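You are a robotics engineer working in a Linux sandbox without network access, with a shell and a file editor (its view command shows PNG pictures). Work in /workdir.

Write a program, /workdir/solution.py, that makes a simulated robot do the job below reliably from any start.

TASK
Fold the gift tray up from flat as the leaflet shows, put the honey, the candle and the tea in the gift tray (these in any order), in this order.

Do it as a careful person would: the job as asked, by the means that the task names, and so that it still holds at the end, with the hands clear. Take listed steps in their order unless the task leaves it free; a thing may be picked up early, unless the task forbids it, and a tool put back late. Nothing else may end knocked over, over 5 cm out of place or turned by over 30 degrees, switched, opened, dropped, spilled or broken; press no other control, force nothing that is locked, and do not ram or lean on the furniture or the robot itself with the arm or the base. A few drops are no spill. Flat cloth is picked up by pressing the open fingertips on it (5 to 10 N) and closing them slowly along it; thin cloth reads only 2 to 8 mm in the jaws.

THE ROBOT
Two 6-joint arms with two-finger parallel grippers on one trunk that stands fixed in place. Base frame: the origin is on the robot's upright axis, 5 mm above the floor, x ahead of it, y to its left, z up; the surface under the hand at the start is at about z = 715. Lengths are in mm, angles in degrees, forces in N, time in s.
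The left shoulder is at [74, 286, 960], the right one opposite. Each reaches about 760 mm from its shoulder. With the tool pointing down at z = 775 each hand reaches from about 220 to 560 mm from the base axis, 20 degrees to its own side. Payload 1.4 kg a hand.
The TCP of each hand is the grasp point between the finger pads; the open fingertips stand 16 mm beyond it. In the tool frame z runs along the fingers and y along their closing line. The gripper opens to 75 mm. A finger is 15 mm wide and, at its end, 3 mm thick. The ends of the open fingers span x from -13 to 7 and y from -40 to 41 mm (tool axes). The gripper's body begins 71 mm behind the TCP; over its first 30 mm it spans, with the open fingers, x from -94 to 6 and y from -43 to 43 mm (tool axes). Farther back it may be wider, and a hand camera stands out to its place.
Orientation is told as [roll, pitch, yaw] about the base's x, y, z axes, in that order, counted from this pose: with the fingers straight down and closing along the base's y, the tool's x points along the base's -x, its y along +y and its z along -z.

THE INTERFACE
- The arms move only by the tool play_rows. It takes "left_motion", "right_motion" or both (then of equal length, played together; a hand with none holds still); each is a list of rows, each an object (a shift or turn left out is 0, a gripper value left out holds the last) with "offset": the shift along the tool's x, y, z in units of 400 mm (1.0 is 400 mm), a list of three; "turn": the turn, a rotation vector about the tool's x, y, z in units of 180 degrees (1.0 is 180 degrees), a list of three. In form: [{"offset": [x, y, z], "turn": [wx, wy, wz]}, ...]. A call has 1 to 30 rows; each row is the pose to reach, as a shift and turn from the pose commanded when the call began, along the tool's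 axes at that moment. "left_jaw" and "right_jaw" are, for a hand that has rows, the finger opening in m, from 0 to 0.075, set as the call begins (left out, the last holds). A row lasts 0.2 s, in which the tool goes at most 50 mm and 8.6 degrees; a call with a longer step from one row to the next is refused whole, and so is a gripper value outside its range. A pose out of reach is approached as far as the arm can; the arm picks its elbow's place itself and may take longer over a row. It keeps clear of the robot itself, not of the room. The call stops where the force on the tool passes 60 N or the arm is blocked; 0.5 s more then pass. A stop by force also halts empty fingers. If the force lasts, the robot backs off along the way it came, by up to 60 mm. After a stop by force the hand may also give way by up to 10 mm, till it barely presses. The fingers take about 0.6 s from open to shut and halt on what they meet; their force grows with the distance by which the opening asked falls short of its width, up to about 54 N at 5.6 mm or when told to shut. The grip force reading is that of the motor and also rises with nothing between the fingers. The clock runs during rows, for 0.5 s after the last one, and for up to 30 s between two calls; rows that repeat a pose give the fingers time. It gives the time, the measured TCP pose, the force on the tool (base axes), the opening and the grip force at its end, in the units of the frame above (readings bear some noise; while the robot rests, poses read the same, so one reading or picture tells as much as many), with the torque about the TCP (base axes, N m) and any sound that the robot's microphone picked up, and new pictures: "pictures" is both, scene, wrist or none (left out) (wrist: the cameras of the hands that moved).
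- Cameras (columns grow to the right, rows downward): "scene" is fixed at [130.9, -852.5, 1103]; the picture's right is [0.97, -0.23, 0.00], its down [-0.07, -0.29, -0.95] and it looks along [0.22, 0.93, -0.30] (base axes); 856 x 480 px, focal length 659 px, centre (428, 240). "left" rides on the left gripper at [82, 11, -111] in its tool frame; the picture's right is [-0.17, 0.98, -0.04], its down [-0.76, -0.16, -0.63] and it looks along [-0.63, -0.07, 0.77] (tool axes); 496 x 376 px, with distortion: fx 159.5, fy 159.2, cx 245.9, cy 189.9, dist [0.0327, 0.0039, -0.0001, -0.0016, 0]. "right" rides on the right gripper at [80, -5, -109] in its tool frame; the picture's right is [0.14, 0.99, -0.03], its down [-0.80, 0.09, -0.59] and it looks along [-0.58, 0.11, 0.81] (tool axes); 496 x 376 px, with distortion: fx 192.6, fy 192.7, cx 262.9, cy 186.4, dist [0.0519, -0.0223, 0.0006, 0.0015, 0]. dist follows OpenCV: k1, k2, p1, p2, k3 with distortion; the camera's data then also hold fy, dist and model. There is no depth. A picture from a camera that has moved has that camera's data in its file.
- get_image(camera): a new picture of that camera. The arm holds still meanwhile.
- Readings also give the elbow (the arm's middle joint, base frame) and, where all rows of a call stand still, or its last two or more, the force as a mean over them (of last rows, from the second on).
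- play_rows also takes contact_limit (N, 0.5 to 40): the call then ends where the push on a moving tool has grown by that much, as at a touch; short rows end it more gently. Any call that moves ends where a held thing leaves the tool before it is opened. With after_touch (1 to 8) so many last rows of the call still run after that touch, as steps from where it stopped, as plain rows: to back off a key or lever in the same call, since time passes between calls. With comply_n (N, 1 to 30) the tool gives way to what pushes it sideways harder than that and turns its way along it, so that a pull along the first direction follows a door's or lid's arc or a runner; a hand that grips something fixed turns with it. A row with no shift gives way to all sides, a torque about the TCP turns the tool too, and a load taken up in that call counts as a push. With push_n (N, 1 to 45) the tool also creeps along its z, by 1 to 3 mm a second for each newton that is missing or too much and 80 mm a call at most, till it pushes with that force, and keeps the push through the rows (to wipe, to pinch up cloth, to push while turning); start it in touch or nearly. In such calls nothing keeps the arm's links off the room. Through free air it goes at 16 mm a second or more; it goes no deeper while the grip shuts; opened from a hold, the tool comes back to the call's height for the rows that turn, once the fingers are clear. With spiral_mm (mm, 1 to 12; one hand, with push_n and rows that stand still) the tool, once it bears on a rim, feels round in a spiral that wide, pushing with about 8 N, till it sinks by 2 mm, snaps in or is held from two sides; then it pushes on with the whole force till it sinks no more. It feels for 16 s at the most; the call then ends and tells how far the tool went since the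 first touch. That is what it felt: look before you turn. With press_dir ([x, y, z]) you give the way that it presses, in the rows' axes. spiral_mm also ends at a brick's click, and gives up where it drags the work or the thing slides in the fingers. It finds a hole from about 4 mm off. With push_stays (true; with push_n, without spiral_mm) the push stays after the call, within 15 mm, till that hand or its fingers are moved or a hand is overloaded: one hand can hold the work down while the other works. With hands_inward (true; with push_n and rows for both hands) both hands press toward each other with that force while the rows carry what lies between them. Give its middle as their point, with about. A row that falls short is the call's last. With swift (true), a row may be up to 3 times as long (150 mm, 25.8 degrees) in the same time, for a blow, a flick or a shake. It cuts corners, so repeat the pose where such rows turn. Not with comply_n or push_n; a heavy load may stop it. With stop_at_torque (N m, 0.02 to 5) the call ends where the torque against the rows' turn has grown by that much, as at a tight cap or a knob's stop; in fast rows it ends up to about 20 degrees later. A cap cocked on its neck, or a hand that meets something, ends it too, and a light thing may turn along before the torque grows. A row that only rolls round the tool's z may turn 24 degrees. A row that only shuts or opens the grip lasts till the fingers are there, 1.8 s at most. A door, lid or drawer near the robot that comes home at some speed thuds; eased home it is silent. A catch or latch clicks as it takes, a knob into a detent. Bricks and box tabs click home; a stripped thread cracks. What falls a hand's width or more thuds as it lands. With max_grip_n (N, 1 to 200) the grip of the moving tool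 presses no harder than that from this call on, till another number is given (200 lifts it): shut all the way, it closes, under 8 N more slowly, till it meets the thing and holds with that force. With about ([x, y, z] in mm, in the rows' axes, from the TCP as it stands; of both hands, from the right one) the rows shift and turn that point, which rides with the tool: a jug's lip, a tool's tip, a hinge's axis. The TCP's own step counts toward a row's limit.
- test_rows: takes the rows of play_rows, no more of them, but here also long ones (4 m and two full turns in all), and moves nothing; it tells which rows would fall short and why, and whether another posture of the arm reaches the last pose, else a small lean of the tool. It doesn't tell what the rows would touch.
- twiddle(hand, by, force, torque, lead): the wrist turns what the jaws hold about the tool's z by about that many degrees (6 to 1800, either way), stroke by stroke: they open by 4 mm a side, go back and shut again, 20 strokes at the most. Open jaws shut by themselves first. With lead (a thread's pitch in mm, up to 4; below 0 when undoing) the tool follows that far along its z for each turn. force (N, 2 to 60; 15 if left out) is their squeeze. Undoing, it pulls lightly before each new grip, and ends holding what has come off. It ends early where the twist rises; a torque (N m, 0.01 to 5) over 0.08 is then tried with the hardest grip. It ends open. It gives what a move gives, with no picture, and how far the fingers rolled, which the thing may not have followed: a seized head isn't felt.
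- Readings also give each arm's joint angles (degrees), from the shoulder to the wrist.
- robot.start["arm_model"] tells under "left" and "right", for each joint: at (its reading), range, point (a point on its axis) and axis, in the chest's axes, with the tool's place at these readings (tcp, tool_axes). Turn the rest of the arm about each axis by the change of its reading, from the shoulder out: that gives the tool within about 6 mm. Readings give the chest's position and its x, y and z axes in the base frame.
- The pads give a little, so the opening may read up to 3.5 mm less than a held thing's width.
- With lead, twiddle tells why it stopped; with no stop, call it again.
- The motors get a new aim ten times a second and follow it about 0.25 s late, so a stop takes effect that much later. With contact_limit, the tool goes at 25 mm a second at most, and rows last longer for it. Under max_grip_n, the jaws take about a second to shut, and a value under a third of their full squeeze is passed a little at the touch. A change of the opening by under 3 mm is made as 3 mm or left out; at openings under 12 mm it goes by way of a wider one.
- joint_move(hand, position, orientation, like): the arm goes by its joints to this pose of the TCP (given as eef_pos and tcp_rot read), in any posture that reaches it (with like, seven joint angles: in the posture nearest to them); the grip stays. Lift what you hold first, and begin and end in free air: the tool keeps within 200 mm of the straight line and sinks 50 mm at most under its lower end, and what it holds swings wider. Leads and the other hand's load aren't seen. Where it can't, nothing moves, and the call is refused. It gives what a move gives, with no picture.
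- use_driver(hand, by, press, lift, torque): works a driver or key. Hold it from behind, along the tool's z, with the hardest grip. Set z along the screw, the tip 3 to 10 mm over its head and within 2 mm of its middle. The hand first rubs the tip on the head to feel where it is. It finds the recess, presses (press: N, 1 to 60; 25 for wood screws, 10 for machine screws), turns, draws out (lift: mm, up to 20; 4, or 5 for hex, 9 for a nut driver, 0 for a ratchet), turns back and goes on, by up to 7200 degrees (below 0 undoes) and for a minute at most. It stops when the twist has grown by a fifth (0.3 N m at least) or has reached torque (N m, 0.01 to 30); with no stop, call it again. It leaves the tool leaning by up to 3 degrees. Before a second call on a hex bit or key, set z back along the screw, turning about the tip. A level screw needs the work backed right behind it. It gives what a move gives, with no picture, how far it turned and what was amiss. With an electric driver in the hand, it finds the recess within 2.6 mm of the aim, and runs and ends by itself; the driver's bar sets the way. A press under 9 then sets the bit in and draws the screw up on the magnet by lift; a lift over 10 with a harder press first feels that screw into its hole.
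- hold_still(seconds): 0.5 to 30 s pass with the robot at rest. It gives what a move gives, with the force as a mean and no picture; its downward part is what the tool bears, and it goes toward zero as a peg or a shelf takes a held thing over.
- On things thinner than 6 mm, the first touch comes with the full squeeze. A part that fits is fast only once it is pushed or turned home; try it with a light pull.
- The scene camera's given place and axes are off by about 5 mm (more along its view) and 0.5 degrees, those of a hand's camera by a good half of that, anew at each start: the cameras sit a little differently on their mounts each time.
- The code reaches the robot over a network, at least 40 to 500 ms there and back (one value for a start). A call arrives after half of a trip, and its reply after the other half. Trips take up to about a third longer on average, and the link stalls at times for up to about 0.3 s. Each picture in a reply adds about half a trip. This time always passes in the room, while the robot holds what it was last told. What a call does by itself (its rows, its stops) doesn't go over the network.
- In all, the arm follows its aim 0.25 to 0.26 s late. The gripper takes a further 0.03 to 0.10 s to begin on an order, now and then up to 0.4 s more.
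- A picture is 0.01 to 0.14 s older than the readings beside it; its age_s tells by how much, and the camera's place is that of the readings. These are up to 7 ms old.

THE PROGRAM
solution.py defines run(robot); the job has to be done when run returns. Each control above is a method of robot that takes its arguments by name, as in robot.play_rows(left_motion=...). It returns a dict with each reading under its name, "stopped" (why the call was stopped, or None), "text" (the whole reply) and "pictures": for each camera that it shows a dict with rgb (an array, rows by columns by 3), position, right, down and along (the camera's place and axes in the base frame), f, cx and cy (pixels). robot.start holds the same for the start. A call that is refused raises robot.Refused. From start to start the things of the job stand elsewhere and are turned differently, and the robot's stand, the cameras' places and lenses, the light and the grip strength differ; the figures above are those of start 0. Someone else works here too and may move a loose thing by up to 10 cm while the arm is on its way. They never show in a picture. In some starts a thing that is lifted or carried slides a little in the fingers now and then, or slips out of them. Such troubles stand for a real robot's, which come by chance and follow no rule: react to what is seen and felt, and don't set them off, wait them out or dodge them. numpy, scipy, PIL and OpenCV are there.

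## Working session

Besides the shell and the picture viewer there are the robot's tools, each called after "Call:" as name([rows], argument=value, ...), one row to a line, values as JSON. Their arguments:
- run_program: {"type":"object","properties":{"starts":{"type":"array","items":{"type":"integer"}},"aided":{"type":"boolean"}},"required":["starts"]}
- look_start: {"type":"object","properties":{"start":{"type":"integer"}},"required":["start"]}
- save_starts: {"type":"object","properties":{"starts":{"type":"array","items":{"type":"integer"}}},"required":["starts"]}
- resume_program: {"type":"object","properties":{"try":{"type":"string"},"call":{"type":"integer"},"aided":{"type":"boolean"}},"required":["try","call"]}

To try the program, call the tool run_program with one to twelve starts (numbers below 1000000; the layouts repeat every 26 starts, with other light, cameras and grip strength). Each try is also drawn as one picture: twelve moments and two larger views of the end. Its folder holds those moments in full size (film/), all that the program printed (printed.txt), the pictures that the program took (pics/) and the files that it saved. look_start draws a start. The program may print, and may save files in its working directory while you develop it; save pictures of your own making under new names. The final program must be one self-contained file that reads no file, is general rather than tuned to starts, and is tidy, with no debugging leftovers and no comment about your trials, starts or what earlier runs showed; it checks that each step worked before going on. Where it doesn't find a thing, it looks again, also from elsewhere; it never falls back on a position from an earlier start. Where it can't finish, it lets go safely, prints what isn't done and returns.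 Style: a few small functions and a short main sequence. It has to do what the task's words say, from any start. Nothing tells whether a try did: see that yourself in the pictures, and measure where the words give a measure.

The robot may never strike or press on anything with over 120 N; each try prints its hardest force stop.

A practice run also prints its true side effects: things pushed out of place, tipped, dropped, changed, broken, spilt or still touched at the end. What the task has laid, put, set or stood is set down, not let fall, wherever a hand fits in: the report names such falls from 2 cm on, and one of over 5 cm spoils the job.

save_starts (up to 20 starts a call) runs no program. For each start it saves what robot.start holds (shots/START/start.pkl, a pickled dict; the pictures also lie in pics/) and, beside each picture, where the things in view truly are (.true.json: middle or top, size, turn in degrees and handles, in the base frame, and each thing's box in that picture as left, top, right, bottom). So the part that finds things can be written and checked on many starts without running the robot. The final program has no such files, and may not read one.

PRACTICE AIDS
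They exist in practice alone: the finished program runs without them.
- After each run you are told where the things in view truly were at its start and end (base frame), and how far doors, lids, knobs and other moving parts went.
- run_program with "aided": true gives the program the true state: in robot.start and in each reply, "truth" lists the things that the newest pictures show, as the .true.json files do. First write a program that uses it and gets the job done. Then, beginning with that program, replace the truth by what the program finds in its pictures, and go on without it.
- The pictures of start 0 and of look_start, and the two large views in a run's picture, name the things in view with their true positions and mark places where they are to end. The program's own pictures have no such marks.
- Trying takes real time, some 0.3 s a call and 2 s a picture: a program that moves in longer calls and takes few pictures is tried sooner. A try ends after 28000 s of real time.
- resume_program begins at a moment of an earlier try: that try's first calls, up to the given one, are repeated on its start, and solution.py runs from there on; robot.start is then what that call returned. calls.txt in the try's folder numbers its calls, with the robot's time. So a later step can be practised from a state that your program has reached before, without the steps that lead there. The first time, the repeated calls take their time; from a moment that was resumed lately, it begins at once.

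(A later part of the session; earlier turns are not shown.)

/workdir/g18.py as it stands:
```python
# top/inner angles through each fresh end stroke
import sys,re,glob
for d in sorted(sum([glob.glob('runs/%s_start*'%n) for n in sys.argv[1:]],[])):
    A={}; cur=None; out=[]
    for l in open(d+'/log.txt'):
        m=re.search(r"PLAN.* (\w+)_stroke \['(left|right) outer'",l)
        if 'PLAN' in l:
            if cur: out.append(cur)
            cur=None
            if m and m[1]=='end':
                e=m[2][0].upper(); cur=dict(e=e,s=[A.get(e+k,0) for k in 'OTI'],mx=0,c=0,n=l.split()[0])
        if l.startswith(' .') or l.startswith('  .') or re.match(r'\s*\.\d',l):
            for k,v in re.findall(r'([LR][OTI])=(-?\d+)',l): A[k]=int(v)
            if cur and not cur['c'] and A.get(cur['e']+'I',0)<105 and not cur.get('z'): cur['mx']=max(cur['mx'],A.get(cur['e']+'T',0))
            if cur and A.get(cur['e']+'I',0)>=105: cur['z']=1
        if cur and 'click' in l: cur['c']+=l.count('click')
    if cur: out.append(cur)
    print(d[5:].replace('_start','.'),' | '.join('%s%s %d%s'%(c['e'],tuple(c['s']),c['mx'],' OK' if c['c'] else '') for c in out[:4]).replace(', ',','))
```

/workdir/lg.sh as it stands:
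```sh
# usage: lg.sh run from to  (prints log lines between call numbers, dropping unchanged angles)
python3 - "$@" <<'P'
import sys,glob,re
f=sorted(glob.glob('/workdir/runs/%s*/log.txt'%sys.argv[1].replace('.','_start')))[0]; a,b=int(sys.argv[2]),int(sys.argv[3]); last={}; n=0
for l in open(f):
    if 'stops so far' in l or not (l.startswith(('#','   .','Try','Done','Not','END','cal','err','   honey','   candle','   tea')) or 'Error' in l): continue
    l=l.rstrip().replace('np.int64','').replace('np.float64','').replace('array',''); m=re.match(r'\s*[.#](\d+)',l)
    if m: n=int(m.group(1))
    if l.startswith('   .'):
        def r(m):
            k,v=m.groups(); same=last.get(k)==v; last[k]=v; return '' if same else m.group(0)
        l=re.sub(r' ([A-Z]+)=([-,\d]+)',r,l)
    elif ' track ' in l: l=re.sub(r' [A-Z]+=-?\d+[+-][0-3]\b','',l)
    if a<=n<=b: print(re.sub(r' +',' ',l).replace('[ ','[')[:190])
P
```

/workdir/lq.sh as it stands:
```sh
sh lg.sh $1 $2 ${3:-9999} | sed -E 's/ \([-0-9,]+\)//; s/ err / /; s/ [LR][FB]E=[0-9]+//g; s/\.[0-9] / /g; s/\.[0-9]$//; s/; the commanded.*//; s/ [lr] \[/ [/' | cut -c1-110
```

```bash
cd /workdir; python3 g18.py 122; n=$(grep -n "seat_stroke" runs/122_start43/log.txt | tail -1 | sed -E 's/.*#([0-9]+) .*/\1/'); sh lq.sh 122.43 $((n+14)) | cut -c1-130 | tail -90
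```

```text
122.43 L(0,24,-1) 99 OK | R(2,40,11) 100 OK
122.52 L(4,36,1) 99 OK | R(10,31,12) 99 OK
122.53 L(8,34,1) 99 OK | R(10,33,1) 99 OK
122.54 L(0,25,-1) 99 OK | R(6,36,12) 100 OK
122.55 L(7,34,12) 99 OK | R(6,32,12) 0 | R(6,32,12) 100 OK
122.56 L(8,36,12) 99 OK | R(0,29,-1) 99 OK
122.57 L(8,34,12) 99 OK | R(6,37,11) 99 OK
122.58 L(6,36,11) 99 OK | R(3,38,1) 99 OK
122.59 L(10,24,13) 99 OK | R(2,34,12) 100 OK
122.60 L(11,32,12) 99 OK | R(8,35,11) 99 OK
#569 track d[2 2 1.9] 0 tilt0
 .570 [-25 54 96] [-4 -5 -11] F [-3 -7 -2] w 40 g 16 H=-170,322,-2,0 C=-24,54,60,2 T=113,-239,-2,0
 .571 [-26 54 40] [-5 -5 -9] F [0 -1 0] w 40 g 16 C=-25,54,3,2
 .572 [-22 54 41] [-1 -5 -7] F [0 1 -2] w 40 g 16 C=-23,55,4,2
 .573 [-23 57 42] [-2 -2 -7] F [3 5 -2] w 40 g 17 C=-22,56,4,2
 .574 [-24 55 40] [-3 -4 -8] F [3 6 -2] w 40 g 17 C=-23,54,3,2
 .575 [-20 66 39] [1 7 8] F [1 1 6] w 40 g 16 C=-19,65,2,2
 .576 [-23 60 28] [-2 1 -2] F [1 1 -1] w 60 g 0 C=-18,65,2,0
 .577 [-22 63 117] [-1 4 4] F [0 1 -1] w 60 g 0
 .578 [-17 -51 126] [-1 -1 -4] F [4 5 0] w 0 g 43
#579 track d[3 -0 1.9] 0 tilt0
#580 refit True candle d[1 -1 -0.1] size[0. 0. -3.] r2 yaw0 tilt0
#580 t1070 STEP pack
 .581 [-88 -473 202] [-2 1 0] F [3 0 0] w 0 g 43 H=-173,324,-2,0 C=-19,68,2,0 T=114,-235,-2,0
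 .582 [-174 317 108] [-2 -1 -1] F [0 -1 2] w 74 g 0
#583 refit True honey d[-6 -0 1.9] size[0. 0. 3.8] r-1 yaw0 tilt0
 .584 [-176 320 108] [-2 -2 -1] F [1 -1 0] w 74 g 0
 .585 [-177 321 70] [-2 -1 0] F [-1 -1 1] w 74 g 0
#586 refit True honey d[-5 -0 1.9] size[0. 0. 3.8] r-1 yaw0 tilt0
 .587 [-172 322 70] [1 0 0] F [-2 0 1] w 74 g 0
 .588 [-187 325 25] [-3 -2 -1] F [0 0 1] w 74 g 0
 .589 [-183 328 26] [1 1 0] F [-1 -1 1] w 74 g 0
 .590 [-187 324 25] [-4 -3 -1] F [1 0 -1] w 74 g 0
 .591 [-184 328 26] [0 1 0] F [0 -1 -1] w 74 g 0
 .592 [-183 328 26] [1 2 0] F [0 -1 -1] w 70 g 0
 .593 [-183 328 26] [1 2 0] F [0 0 0] w 67 g 0
 .594 [-183 328 26] [1 2 0] F [-1 0 0] w 64 g 0
 .595 [-183 328 26] [1 2 0] F [0 0 -1] w 61 g 0
 .596 [-183 328 26] [1 2 0] F [-1 0 -1] w 58 g 0
 .597 [-183 329 26] [1 2 0] F [-1 -1 -1] w 54 g 0
 .598 [-183 329 26] [1 2 0] F [0 0 -1] w 51 g 0 H=-172,326,-2,0
 .599 [-183 329 26] [1 2 0] F [0 0 0] w 50 g 18
 .600 [-174 322 108] [-1 0 -2] F [0 1 -3] w 50 g 17 H=-164,320,80,0
 .601 [25 -1 100] [-2 -6 -6] F [-2 2 0] w 50 g 17 H=17,-9,73,1
#602 track d[2. 0 1. ] 0 tilt0
 .603 [23 2 99] [-4 -3 -7] F [3 -3 -2] w 50 g 17 H=14,-7,71,1 C=-18,67,2,0 T=115,-237,-1,0
 .604 [20 4 42] [-7 -2 -5] F [0 -1 0] w 50 g 17 H=12,-5,14,1
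 .605 [25 6 45] [-2 0 -2] F [-1 0 -2] w 50 g 17 H=17,-3,17,1
 .606 [27 7 45] [-1 1 -2] F [-1 -1 -2] w 50 g 18 H=18,-1,17,1
 .607 [29 5 46] [2 0 -1] F [1 -1 -2] w 50 g 17 H=21,-3,18,0
 .608 [23 9 30] [-4 3 1] F [-1 -1 3] w 50 g 17 H=15,2,3,1
 .609 [27 9 29] [0 4 0] F [0 -1 1] w 64 g 0 H=15,2,2,0
 .610 [30 8 116] [3 2 4] F [1 0 -2] w 64 g 0 H=17,1,2,0
 .611 [-1 32 130] [-1 2 0] F [1 -1 -3] w 0 g 42
#612 track d[1 0 2.4] 1 tilt0
#613 refit True honey d[10 -5 2.9] size[0. 0. 3.8] r-1 yaw0 tilt0
#613 refit True candle d[-0 0 -0.1] size[0. 0. -3.] r2 yaw0 tilt0
#613 t1126 STEP pack
 .614 [-101 215 201] [-2 0 -1] F [3 0 2] w 0 g 42 H=17,1,1,0 C=-17,68,1,0 T=113,-238,-2,0
 .615 [116 -246 122] [-1 1 -2] F [-5 -2 0] w 74 g 0
#616 refit True tea d[2 0 0.1] size[-3 -2 0.1] r0 yaw0 tilt0
 .617 [111 -247 122] [0 0 -2] F [6 2 0] w 74 g 0
 .618 [108 -247 80] [-3 0 -4] F [0 -1 1] w 74 g 0
#619 refit True tea d[2 -1. 0.1] size[-3 -2 0.1] r0 yaw0 tilt0
 .620 [110 -249 80] [-2 -1 -4] F [-1 -1 1] w 74 g 0
 .621 [114 -239 38] [-1 -1 -2] F [-1 -1 1] w 74 g 0
 .622 [116 -238 40] [1 0 -1] F [1 1 -1] w 74 g 0
 .623 [117 -237 40] [1 1 -1] F [2 1 -1] w 70 g 0
 .624 [118 -237 40] [2 1 -1] F [3 0 -1] w 66 g 0
 .625 [117 -236 40] [2 2 -1] F [2 0 -2] w 62 g 0
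 .626 [117 -236 40] [2 2 -1] F [2 1 -2] w 61 g 0
 .627 [117 -236 40] [2 2 -1] F [1 0 -2] w 58 g 0
 .628 [117 -236 40] [2 2 -1] F [2 1 -1] w 54 g 0
 .629 [117 -236 40] [2 2 -1] F [1 1 -2] w 50 g 0
 .630 [117 -236 40] [2 2 -1] F [2 0 -2] w 47 g 0
 .631 [117 -236 40] [2 2 -1] F [2 0 -1] w 43 g 0 T=114,-238,-2,0
 .632 [117 -236 40] [1 2 0] F [2 -1 0] w 42 g 3
 .633 [110 -249 122] [-1 0 -2] F [-1 0 -2] w 42 g 3 T=105,-247,80,1
 .634 [-25 -55 118] [-1 0 -3] F [-3 -5 -1] w 42 g 3 T=-27,-56,75,1
#635 track d[1 1 1.7] 0 tilt0
 .636 [-24 -55 118] [0 1 -2] F [-2 -5 0] w 42 g 3 H=18,0,1,0 C=-17,66,2,0 T=-26,-55,74,1
 .637 [-20 -53 63] [3 3 1] F [1 0 2] w 42 g 3 H=11,-3,1,0 C=-21,64,2,0 T=-29,-57,23,44
 .638 [-19 -54 63] [4 2 1] F [0 2 2] w 42 g 2
 .639 [-21 -52 63] [3 3 1] F [1 0 3] w 42 g 3
 .640 [-20 -54 62] [4 2 1] F [0 1 1] w 42 g 3 T=-30,-57,23,45
 .641 [-27 -61 35] [-4 -5 -9] F [0 -1 1] w 42 g 3 H=14,-3,1,0 C=-30,50,2,0 T=-40,-66,0,76
 .642 [-28 -62 34] [-4 -6 -10] F [0 1 -1] w 56 g 0 T=-32,-62,-9,90
 .643 [-27 -60 124] [-4 -4 -2] F [0 0 -2] w 56 g 0
 .644 [-16 -50 129] [-1 0 -1] F [-3 -3 0] w 0 g 43
#645 track d[3. -1 1.8] 0 tilt0
#646 refit True honey d[5 14 2.9] size[0. 0. 3.8] r-1 yaw0 tilt0
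#646 refit True tea d[-1. 0. 11.7] size[-3 -2 0.1] r0 yaw-26 tilt90
#646 t1174 STEP pack
 .647 [-24 -460 202] [-2 -1 0] F [4 0 1] w 0 g 44 H=32,21,1,0 C=-17,69,2,0 T=-8,-42,-9,90
 .648 [-18 95 113] [-4 1 -3] F [-1 0 2] w 74 g 0
#649 refit True candle d[4 -4 -0.1] size[0. 0. -3.] r2 yaw0 tilt0
Trying again to put all three items in the tray: the candle needs another hold
Done: the tray is folded and the honey, the candle and the tea stand in it.
 .650 [-103 225 200] [-1 0 -2] F [0 -1 -1] w 74 g 0
END calls 650 time 1206 cpu 132
```

View /workdir/runs/122_start43/film.png

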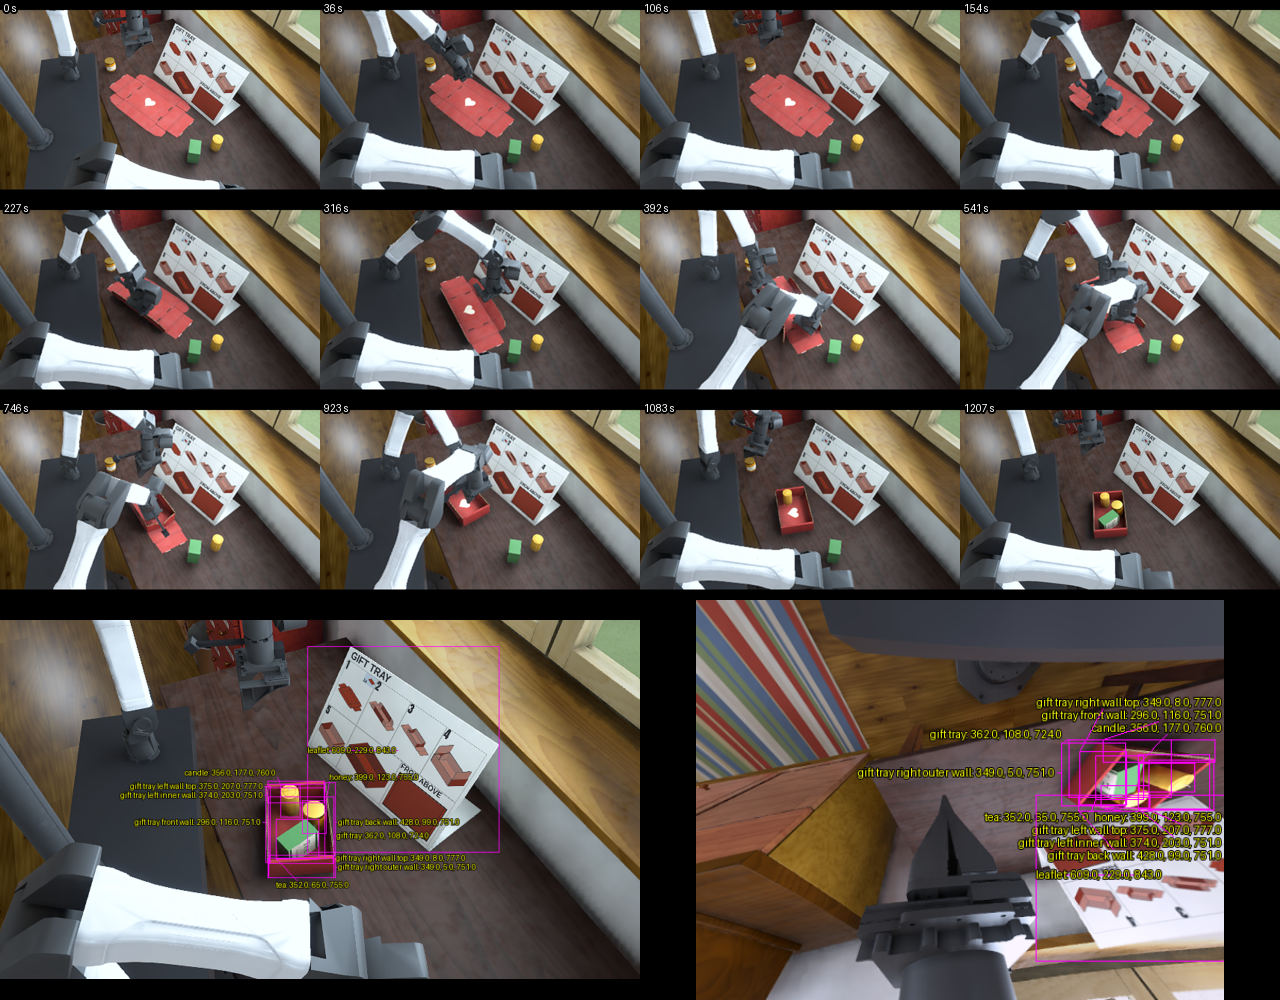

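```bash
cd /workdir && cat src/8_pack.py && cat src/9_main.py
```

```text
# ---------------------------------------------------------------- packing

GRIPS = {"honey": 20, "candle": 20, "tea": 3}
SLANTS = (0, -15, 15, -30, 30, -40, -50, -58)
BERTHS = np.array([(-24, 56), (-24, -56), (24, 0)])


def pick_stroke(bench, name, heading, tilt, slack):
    """Take an item by its sides, a little below its top, and lift it."""
    item = bench.things[name]
    footing, height = item.footing(), np.ptp(item.corners()[:, 2])
    T = footing @ pose((0, 0, max(22, height - 22)), (0, 0, heading)) @ hand((0, 0, 0), 0, (tilt, 0)) @ pose((3, 0, 14))
    width = np.ptp(item.corners() @ T[:3, 1])
    wide, before = min(75, width + slack), T @ pose((0, 0, -45))
    return [Key(raised(before, 40), wide), Key(before, wide), Key(T, wide, exact=True),
            Key(raised(before, 40), width, grip=GRIPS[name], load=item.moved(inv(T) @ item.T))]


def put_stroke(held, spot, heading, tray):
    """Set the item of the key held down in the tray, press it lightly on the base and let go."""
    hold = inv(held.load.moved(held.T @ held.load.T).footing()) @ held.T
    T = tray.T @ pose((*spot, 3), (0, 0, heading + 90 - bearing(hold[:3, 1]))) @ hold
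    width, wide, shut = held.width, min(75, held.width + 16), dict(jaw=held.jaw, grip=held.grip, load=held.load)
    return [Key(raised(T, 75), width, **shut), Key(raised(T, 40), width, rest=0, **shut),
            Key(raised(T, 16), width, exact=True, **shut), Key(raised(T, -2), width, -2 * UP, speed=25, rest=2, **shut),
            Key(raised(T, -2), wide, rest=3), Key(raised(T, 30), wide, rest=0, speed=40),
            Key(raised(T, max(80, 112 + (tray.T - T)[2, 3])), wide)]


def plan_put(bench, name, arm, held):
    shifts = [(0, 0), (10, 0), (-10, 0), (0, 8), (0, -8), (0, 25), (0, -25), (48, 0), (-48, 0)]
    options = [(norm(shift) / 80, arm, partial(put_stroke, held, berth + shift, heading))
               for berth, shift, heading in product(BERTHS, shifts, range(-135, 136, 15))
               if (np.abs(berth + shift) < (36, 70)).all()]
    return bench.choose(options, bench.tray, [name])[2](bench.tray)


def plan_pick(bench, name):
    """The best hold on an item, judged by taking it and by putting it in the tray."""
    def transfer(arm, heading, tilt, slack, _):
        keys = pick_stroke(bench, name, heading, tilt, slack)
        hold = arm, tilt, 0 if item.round() else heading
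        if hold not in puts and arm.margin(keys[-1].T) >= 0:
            puts[hold] = plan_put(bench, name, arm, keys[-1])
        return keys + puts.get(hold, [])

    item, options, puts = bench.things[name], [], {}
    for arm, heading, tilt, slack in product(bench.arms, range(0, 360, 15 if item.round() else 90), SLANTS, (34, 18)):
        width = pick_stroke(bench, name, heading, tilt, slack)[-1].width
        cost = abs(tilt) / 100 + width / 50 + 9 * (width > 62) - slack / 80 + distance(arm.foot, item.T) / 2000
        options.append((cost, arm, partial(transfer, arm, heading, tilt, slack)))
    return bench.choose(options, bench.tray, [name])


def refit(bench, view, name):
    """Refit an item to the view; if it is not where it was thought to be, it has gone astray."""
    item = bench.things.pop(name)
    fitted, error = fit_item([item_evidence(view, item, bench.things.values())], item, False)
    if error < 0.2 and distance(item.T, fitted.T) < 25:
        bench.things[name] = fitted
        bench.vague.discard(name)
    else:
        bench.astray[name] = item


def round_up(bench):
    """Find the items that have gone astray, looking first where they were last."""
    for name, item in list(bench.astray.items()):
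        arm = min(bench.arms, key=lambda arm: distance(arm.foot, item.T))
        bench.park(bench.other(arm))
        with suppress(Setback):
            inspect(bench, arm)
        views = [bench.view(arm.name)]
        for heading, aside in ((30, 40), (-30, -40)):
            bench.hover(arm, np.r_[item.T[:2, 3] + (0, aside), bench.tray.T[2, 3]], 170, heading)
            views.append(bench.view(arm.name))
        bench.things[name] = search(bench, item, views)
        del bench.astray[name]


def take(bench, name):
    """Pick an item up; gives the arm and the keys that it went through."""
    clearance, arm, stroke = plan_pick(bench, name)
    if clearance < -TIGHT:
        raise Setback("there is no room to take the " + name)
    bench.park(bench.other(arm))
    bench.release(arm)
    bench.travel(arm, stroke(bench.tray)[0])
    for stage in (slice(0, 2), slice(1, 3)):
        refit(bench, bench.view(arm.name, near=bench.things[name]), name)
        if bench.astray:
            raise Setback("the %s has moved" % name)
        keys = stroke(bench.tray)[:4]
        if bench.choose([(0, arm, stroke)], bench.tray, [name])[0] < min(0, clearance - 0.1):
            raise Setback("the %s needs another hold" % name)
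        arm.follow(keys[stage])
    bench.astray[name] = bench.things.pop(name)
    keys[-1].jaw = arm.close_on(keys[-1])
    arm.follow(keys[-1:])
    if arm.squeeze < 0.8:
        raise Setback("the %s is not in the jaws" % name)
    return arm, keys


def carry(bench, name):
    """Take one item to the tray and see that it, and all that were there, are in it."""
    arm, pick = take(bench, name)
    held = pick[-1]
    try:
        bench.travel(arm, plan_put(bench, name, arm, held)[0])
        track(bench, arm, load=held.load)
        put = plan_put(bench, name, arm, held)
        bench.travel(arm, put[0])
    except Setback:
        bench.astray[name] = held.load.moved(arm.here() @ held.load.T)
        if arm.squeeze > 0.8:  # set it back where it stood
            bench.travel(arm, held)
            arm.follow([Key(pick[-2].T, held.jaw, grip=held.grip)] + pick[-2::-1])
        raise
    arm.follow(put[1:4])
    bench.astray[name] = held.load.moved(raised(put[3].T, 2) @ held.load.T)
    arm.follow(put[4:])
    bench.things[name] = bench.astray.pop(name)
    inspect(bench, arm)
    view = bench.view(arm.name)
    for packed in [name for name in GRIPS if name not in unpacked(bench)]:
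        refit(bench, view, packed)


def unpacked(bench):
    def inside(item):
        return (np.abs(apply(inv(bench.tray.T), item.T[:3, 3])[:2]) < (54, 82)).all()

    return [name for name in GRIPS if name in bench.astray or not inside(bench.things[name])]


def pack_next(bench):
    """Of the items that stand free, take the one that needs the most tilt: it needs the most room in the tray."""
    def rank(name):
        clearance, _, stroke = plan_pick(bench, name)
        return min(clearance, 0.5), round(stroke(bench.tray)[0].T[2, 2], 2)

    round_up(bench)
    if unpacked(bench):
        carry(bench, max(unpacked(bench), key=rank))


def pack(bench):
    repeat(bench, partial(pack_next, bench), lambda: not unpacked(bench), 12, "put all three items in the tray")


# ---------------------------------------------------------------- the job

def withdraw(bench):
    """Take both hands clear of the work."""
    for arm in sorted(bench.arms, key=lambda arm: arm.push.any()) * 2:
        with suppress(Setback, bench.robot.Refused):
            bench.recover()
            bench.park(arm)


def run(robot):
    bench = Bench(robot)
    try:
        repeat(bench, partial(survey, bench), lambda: bench.brink is not None, 3, "find the tray and the three items")
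        fold_tray(bench)
        pack(bench)
        print("Done: the tray is folded and the honey, the candle and the tea stand in it.")
    except GivenUp as step:
        print("Not done: could not %s; the steps after it are left undone." % step)
    withdraw(bench)
```

```bash
cd /workdir && cat src/5_bench.py && wc -l src/*.py && cat mk.sh && cat p4.py
```

```text
# ---------------------------------------------------------------- the workplace

CUBE = np.array(list(product((1, -1), repeat=3)))
TIGHT = 0.25  # a clearance under this is worth some trouble to avoid


def rest_pose(arm):
    return hand((290, 345 * arm.side, 930), 0)


def towards_foot(arm, T, lean):
    """A lean of the wrist towards the arm's own foot, which lengthens the reach."""
    way = (arm.foot - T)[:2, 3]
    return lean * way / norm(way)


class Bench:
    """The robot and what it knows of the things on the table."""

    def __init__(self, robot):
        self.robot, self.arms = robot, []
        self.arms += [Arm(robot, name, self.arms) for name in ENDS]
        self.tray, self.things = Tray(pose((380, 0, 720))), {}
        self.tabs = {end + " outer": 0 for end in ENDS}  # how many have clicked into their slots
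        self.astray = {}  # items that are no longer where they were last seen
        self.vague = set(GRIPS)  # items that have been seen from afar only
        self.unseen = None  # the arm and panel of a stroke whose outcome has not been looked at
        self.failed = []  # (arm, stroke) that have not worked
        self.brink = None  # an upright plane behind which there surely is table

    def other(self, arm):
        return self.arms[arm is self.arms[0]]

    def clearance(self, arm, keys, tray, skip, rival):
        """How safely the arm passes these keys: 0 is barely, 1 is with ease. skip names what it may touch."""
        first = -1 if keys[-1].push.any() else 0  # a holding hand is in place before the other one comes
        aims = [(arm.strained(key), key.width) for key in keys[first:] if key.push.any()]
        score = min([arm.margin(key.T) for key in keys] + [arm.margin(T) + 5 for T, _ in aims]) / 8
        if score < 0:
            return score - 5
        passed = [arm.balls(key.T, key.width, key.load) for key in keys]
        A, B = np.vstack(passed[first:] + [arm.balls(*aim) for aim in aims]), np.vstack(passed)
        scores = [1, score, (TRUNK.gap(A) - 12) / 20, ((B[:, 2] - B[:, 3])[B[:, 3] > 4].min() - tray.T[2, 3]) / 8,
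                  ((cdist(A[:, :3], rival[:, :3]) - A[:, 3:] - rival[:, 3]).min() - 10) / 20]
        scores += [(thing.gap(B) - 2) / (30 if name in self.vague else 15)
                   for name, thing in self.things.items() if name not in skip]
        return min(scores + [(panel.gap(B) + 3) / 8 for panel in tray.solids(skip)])

    def choose(self, options, tray, skip=(), rival=None):
        """The best of (cost, arm, stroke) as (clearance, arm, stroke); a stroke gives the keys for a tray.

        The other arm is taken to be at rest unless rival gives its balls.
        """
        best, choice = -np.inf, None
        resting = {self.other(arm): arm.balls(rest_pose(arm), 0) for arm in self.arms}
        for cost, arm, stroke in sorted(options, key=lambda option: option[0]):
            if 1 - cost <= best:
                break
            clearance = self.clearance(arm, stroke(tray), tray, skip, resting[arm] if rival is None else rival)
            failures = sum(a is arm and s.func is stroke.func and str(s.args) == str(stroke.args)
                           for a, s in self.failed)
            merit = clearance - cost - 0.3 * (clearance < TIGHT) - (clearance < 0) - 0.3 * min(failures, 3)
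            if merit > best:
                best, choice = merit, (clearance, arm, stroke)
        return choice

    def travel(self, arm, key, skip=()):
        """Go to the key by the joints, by a higher way if the straight one is tight."""
        def track(*stops):
            path = []
            for a, b in zip(stops, stops[1:]):
                n = 1 + int(np.abs((b - a) / (3.5, 3.5, 4, 4, 4, 6)).max())
                path += list(np.linspace(a, b, n + 1)[1:])
            return path[:-1] + [end + share * (([start] + path)[-2] - end) for share in (0.4, 0.1, 0, 0)]

        def higher(q, angle):
            return np.clip(q + (0, -angle, 0, angle, 0, 0), arm.limits[:, 0] + 5, arm.limits[:, 1] - 5)

        def ease(path):
            keys = [Key(arm.tip(q), key.width, load=key.load) for q in path]
            return self.clearance(arm, keys, self.tray, skip, rival)

        start, end, other = arm.goal, arm.joints(key.T), self.other(arm)
        rival, home = other.balls(other.target(), other.width), arm.joints(rest_pose(arm))
        routes = [track(start, end)] + [track(start, higher(start, a), *via, higher(end, a), end)
                                        for via in ([], [home]) for a in (8, 16, 26)]
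        enough = min(0.8, ease([start, end]) - 0.1)
        route = next((r for r in routes if ease(r) >= enough), None) or max(routes, key=ease)
        arm.trim = np.zeros(6)
        arm.play([(q, np.zeros(6)) for q in route], key)

    def release(self, arm):
        """Take the hand off the tray if it is holding it down."""
        if arm.push.any():
            self.send_home(self.other(arm))
            arm.follow([Key(arm.target()), Key(raised(arm.target(), 90), speed=100)])

    def send_home(self, arm):
        if steps(arm.target(), rest_pose(arm), 20, 10) > 1:
            self.travel(arm, Key(rest_pose(arm), arm.width * (arm.width > 1)))

    def park(self, arm):
        self.release(arm)
        self.send_home(arm)

    def recover(self):
        """After a stop: let go, rise clear and take up a known pose again, the working hand before the holding one."""
        for arm in sorted(self.arms, key=lambda arm: arm not in (self.unseen or ())) * 2:
            if arm.adrift or self.unseen and not arm.push.any() and arm.here()[2, 3] < self.tray.T[2, 3] + 70:
                arm.let_go(self.tray.T[2, 3] + 110)

    def view(self, camera, near=None, load=None):
        """What a camera sees now, with the hands and their load masked."""
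        picture = self.robot.get_image(camera=camera)["pictures"][camera]
        T, covers = camera_pose(picture), [TRUNK.corners()]
        for arm in self.arms:
            B = arm.balls(arm.here(), arm.width, load if arm.name == camera else None)
            P = B[:, None, :3] + (1.1 * B[:, None, 3:] + 1.5) * (CUBE @ arm.here()[:3, :3].T)
            parts = np.split(P, (13, 26, 38, 41, 43, 45, 51))
            if arm.name == camera:
                T = arm.eye(arm.q, arm.error)
                del parts[4]
            covers += [np.vstack(part) for part in parts if len(part)]
        return View(picture, T, covers, self.tops(near))

    def tops(self, near=None):
        """Where the table is to be expected: round the tray, or round the item near."""
        if near:
            return [Solid(pose((*near.T[:2, 3], self.tray.T[2, 3])), (0, 0, 0), 130).corners()]
        return [Solid(self.tray.T, (140, 290, 0)).corners()]

    def tray_evidence(self, view):
        bodies = [thing.corners() for thing in self.things.values()]
        return Evidence(view, view.red, bodies, bodies, ramp(blur(view.yellow + view.green, 3), 0.5, 0.7))

    def hover(self, arm, point, height, heading=0, lean=(0, 0)):
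        """Bring the arm's camera over a point, as nearly as it can at this height, heading and lean."""
        def stroke(turn, tilt, extra, _):
            T = hand(point, heading + turn, lean + towards_foot(arm, pose(point), tilt))
            return [Key(raised(pose((*towards_foot(arm, T, 2.5 * tilt), 0)) @ T, height + extra))]

        other = self.other(arm)
        options = [(abs(turn) / 150 + tilt / 80 + extra / 250, arm, partial(stroke, turn, tilt, extra))
                   for turn, tilt, extra in product((0, 25, -25, 50, -50), (0, 10, 20, 30, 45), (0, 40, 90))]
        self.release(arm)
        clearance, _, best = self.choose(options, self.tray, (), other.balls(other.target(), other.width))
        if clearance < 0:
            raise Setback("there is no room for the %s hand to look" % arm.name)
        self.travel(arm, best(self.tray)[0])


   85 src/1_geometry.py
  242 src/2_arm.py
  143 src/3_model.py
  266 src/4_vision.py
  151 src/5_bench.py
  145 src/5_look.py
  343 src/6_strokes.py
  169 src/7_fold.py
  151 src/8_pack.py
   20 src/9_main.py
   76 src/debug.py
   34 src/state.py
 1825 total
# usage: mk.sh [HELP(0/1)] [RESUME] [experiment file] ; mk.sh final
cd /workdir
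cat src/[1-9]_*.py > solution.py
[ "$1" = final ] && exit
printf '\n\nHELP = %s; RESUME = "%s"\n' "${1:-0}" "$2" >> solution.py
cat src/state.py src/debug.py $3 >> solution.py
python3 -c "import solution"
exec(open('env2.py').read())
_choose=Bench.choose
def choose(*a,**k):
    global LAST; LAST=_choose(*a,**k); return LAST
Bench.choose=choose
rng=np.random.default_rng(int(sys.argv[2]) if len(sys.argv)>2 else 0)
for i in eval(sys.argv[1]):
    t0=time.time(); b=thaw(Fake(shot(i)),pickle.load(open('/tmp/folded_%d.pkl'%i,'rb'))); todo=list(GRIPS); print(i,P(b.tray.T),end=' ')
    if len(sys.argv)>2: b.tray=b.tray.moved(b.tray.T@pose((*rng.normal(0,(8,15)),0),(0,0,rng.normal(0,5))))
    while todo:
        plans={n:plan_pick(b,n) for n in todo}; n=max(todo,key=lambda n:(min(plans[n][0],0.5),round(plans[n][2](b.tray)[0].T[2,2],2))); todo.remove(n); c,arm,s=plans[n]; held=s(b.tray)[3]
        print('|',n[0],arm.name[0],'%.1f'%c,s.args[2],end=' ')
        del b.things[n]; keys=plan_put(b,n,arm,held); put=LAST[2]; o=b.other(arm); c=b.clearance(arm,keys,b.tray,(),o.balls(rest_pose(o),0))
        print('put %.1f'%c,*put.args[1:],(['','joint','trunk','table','rival']+list(b.things)+['panel'])[np.argmin(b.why)] if c<0.6 else '',end=' ')
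        b.things[n]=held.load.moved(raised(keys[3].T,2)@held.load.T); b.vague.discard(n)
    print('%ds'%(time.time()-t0),flush=True)
```

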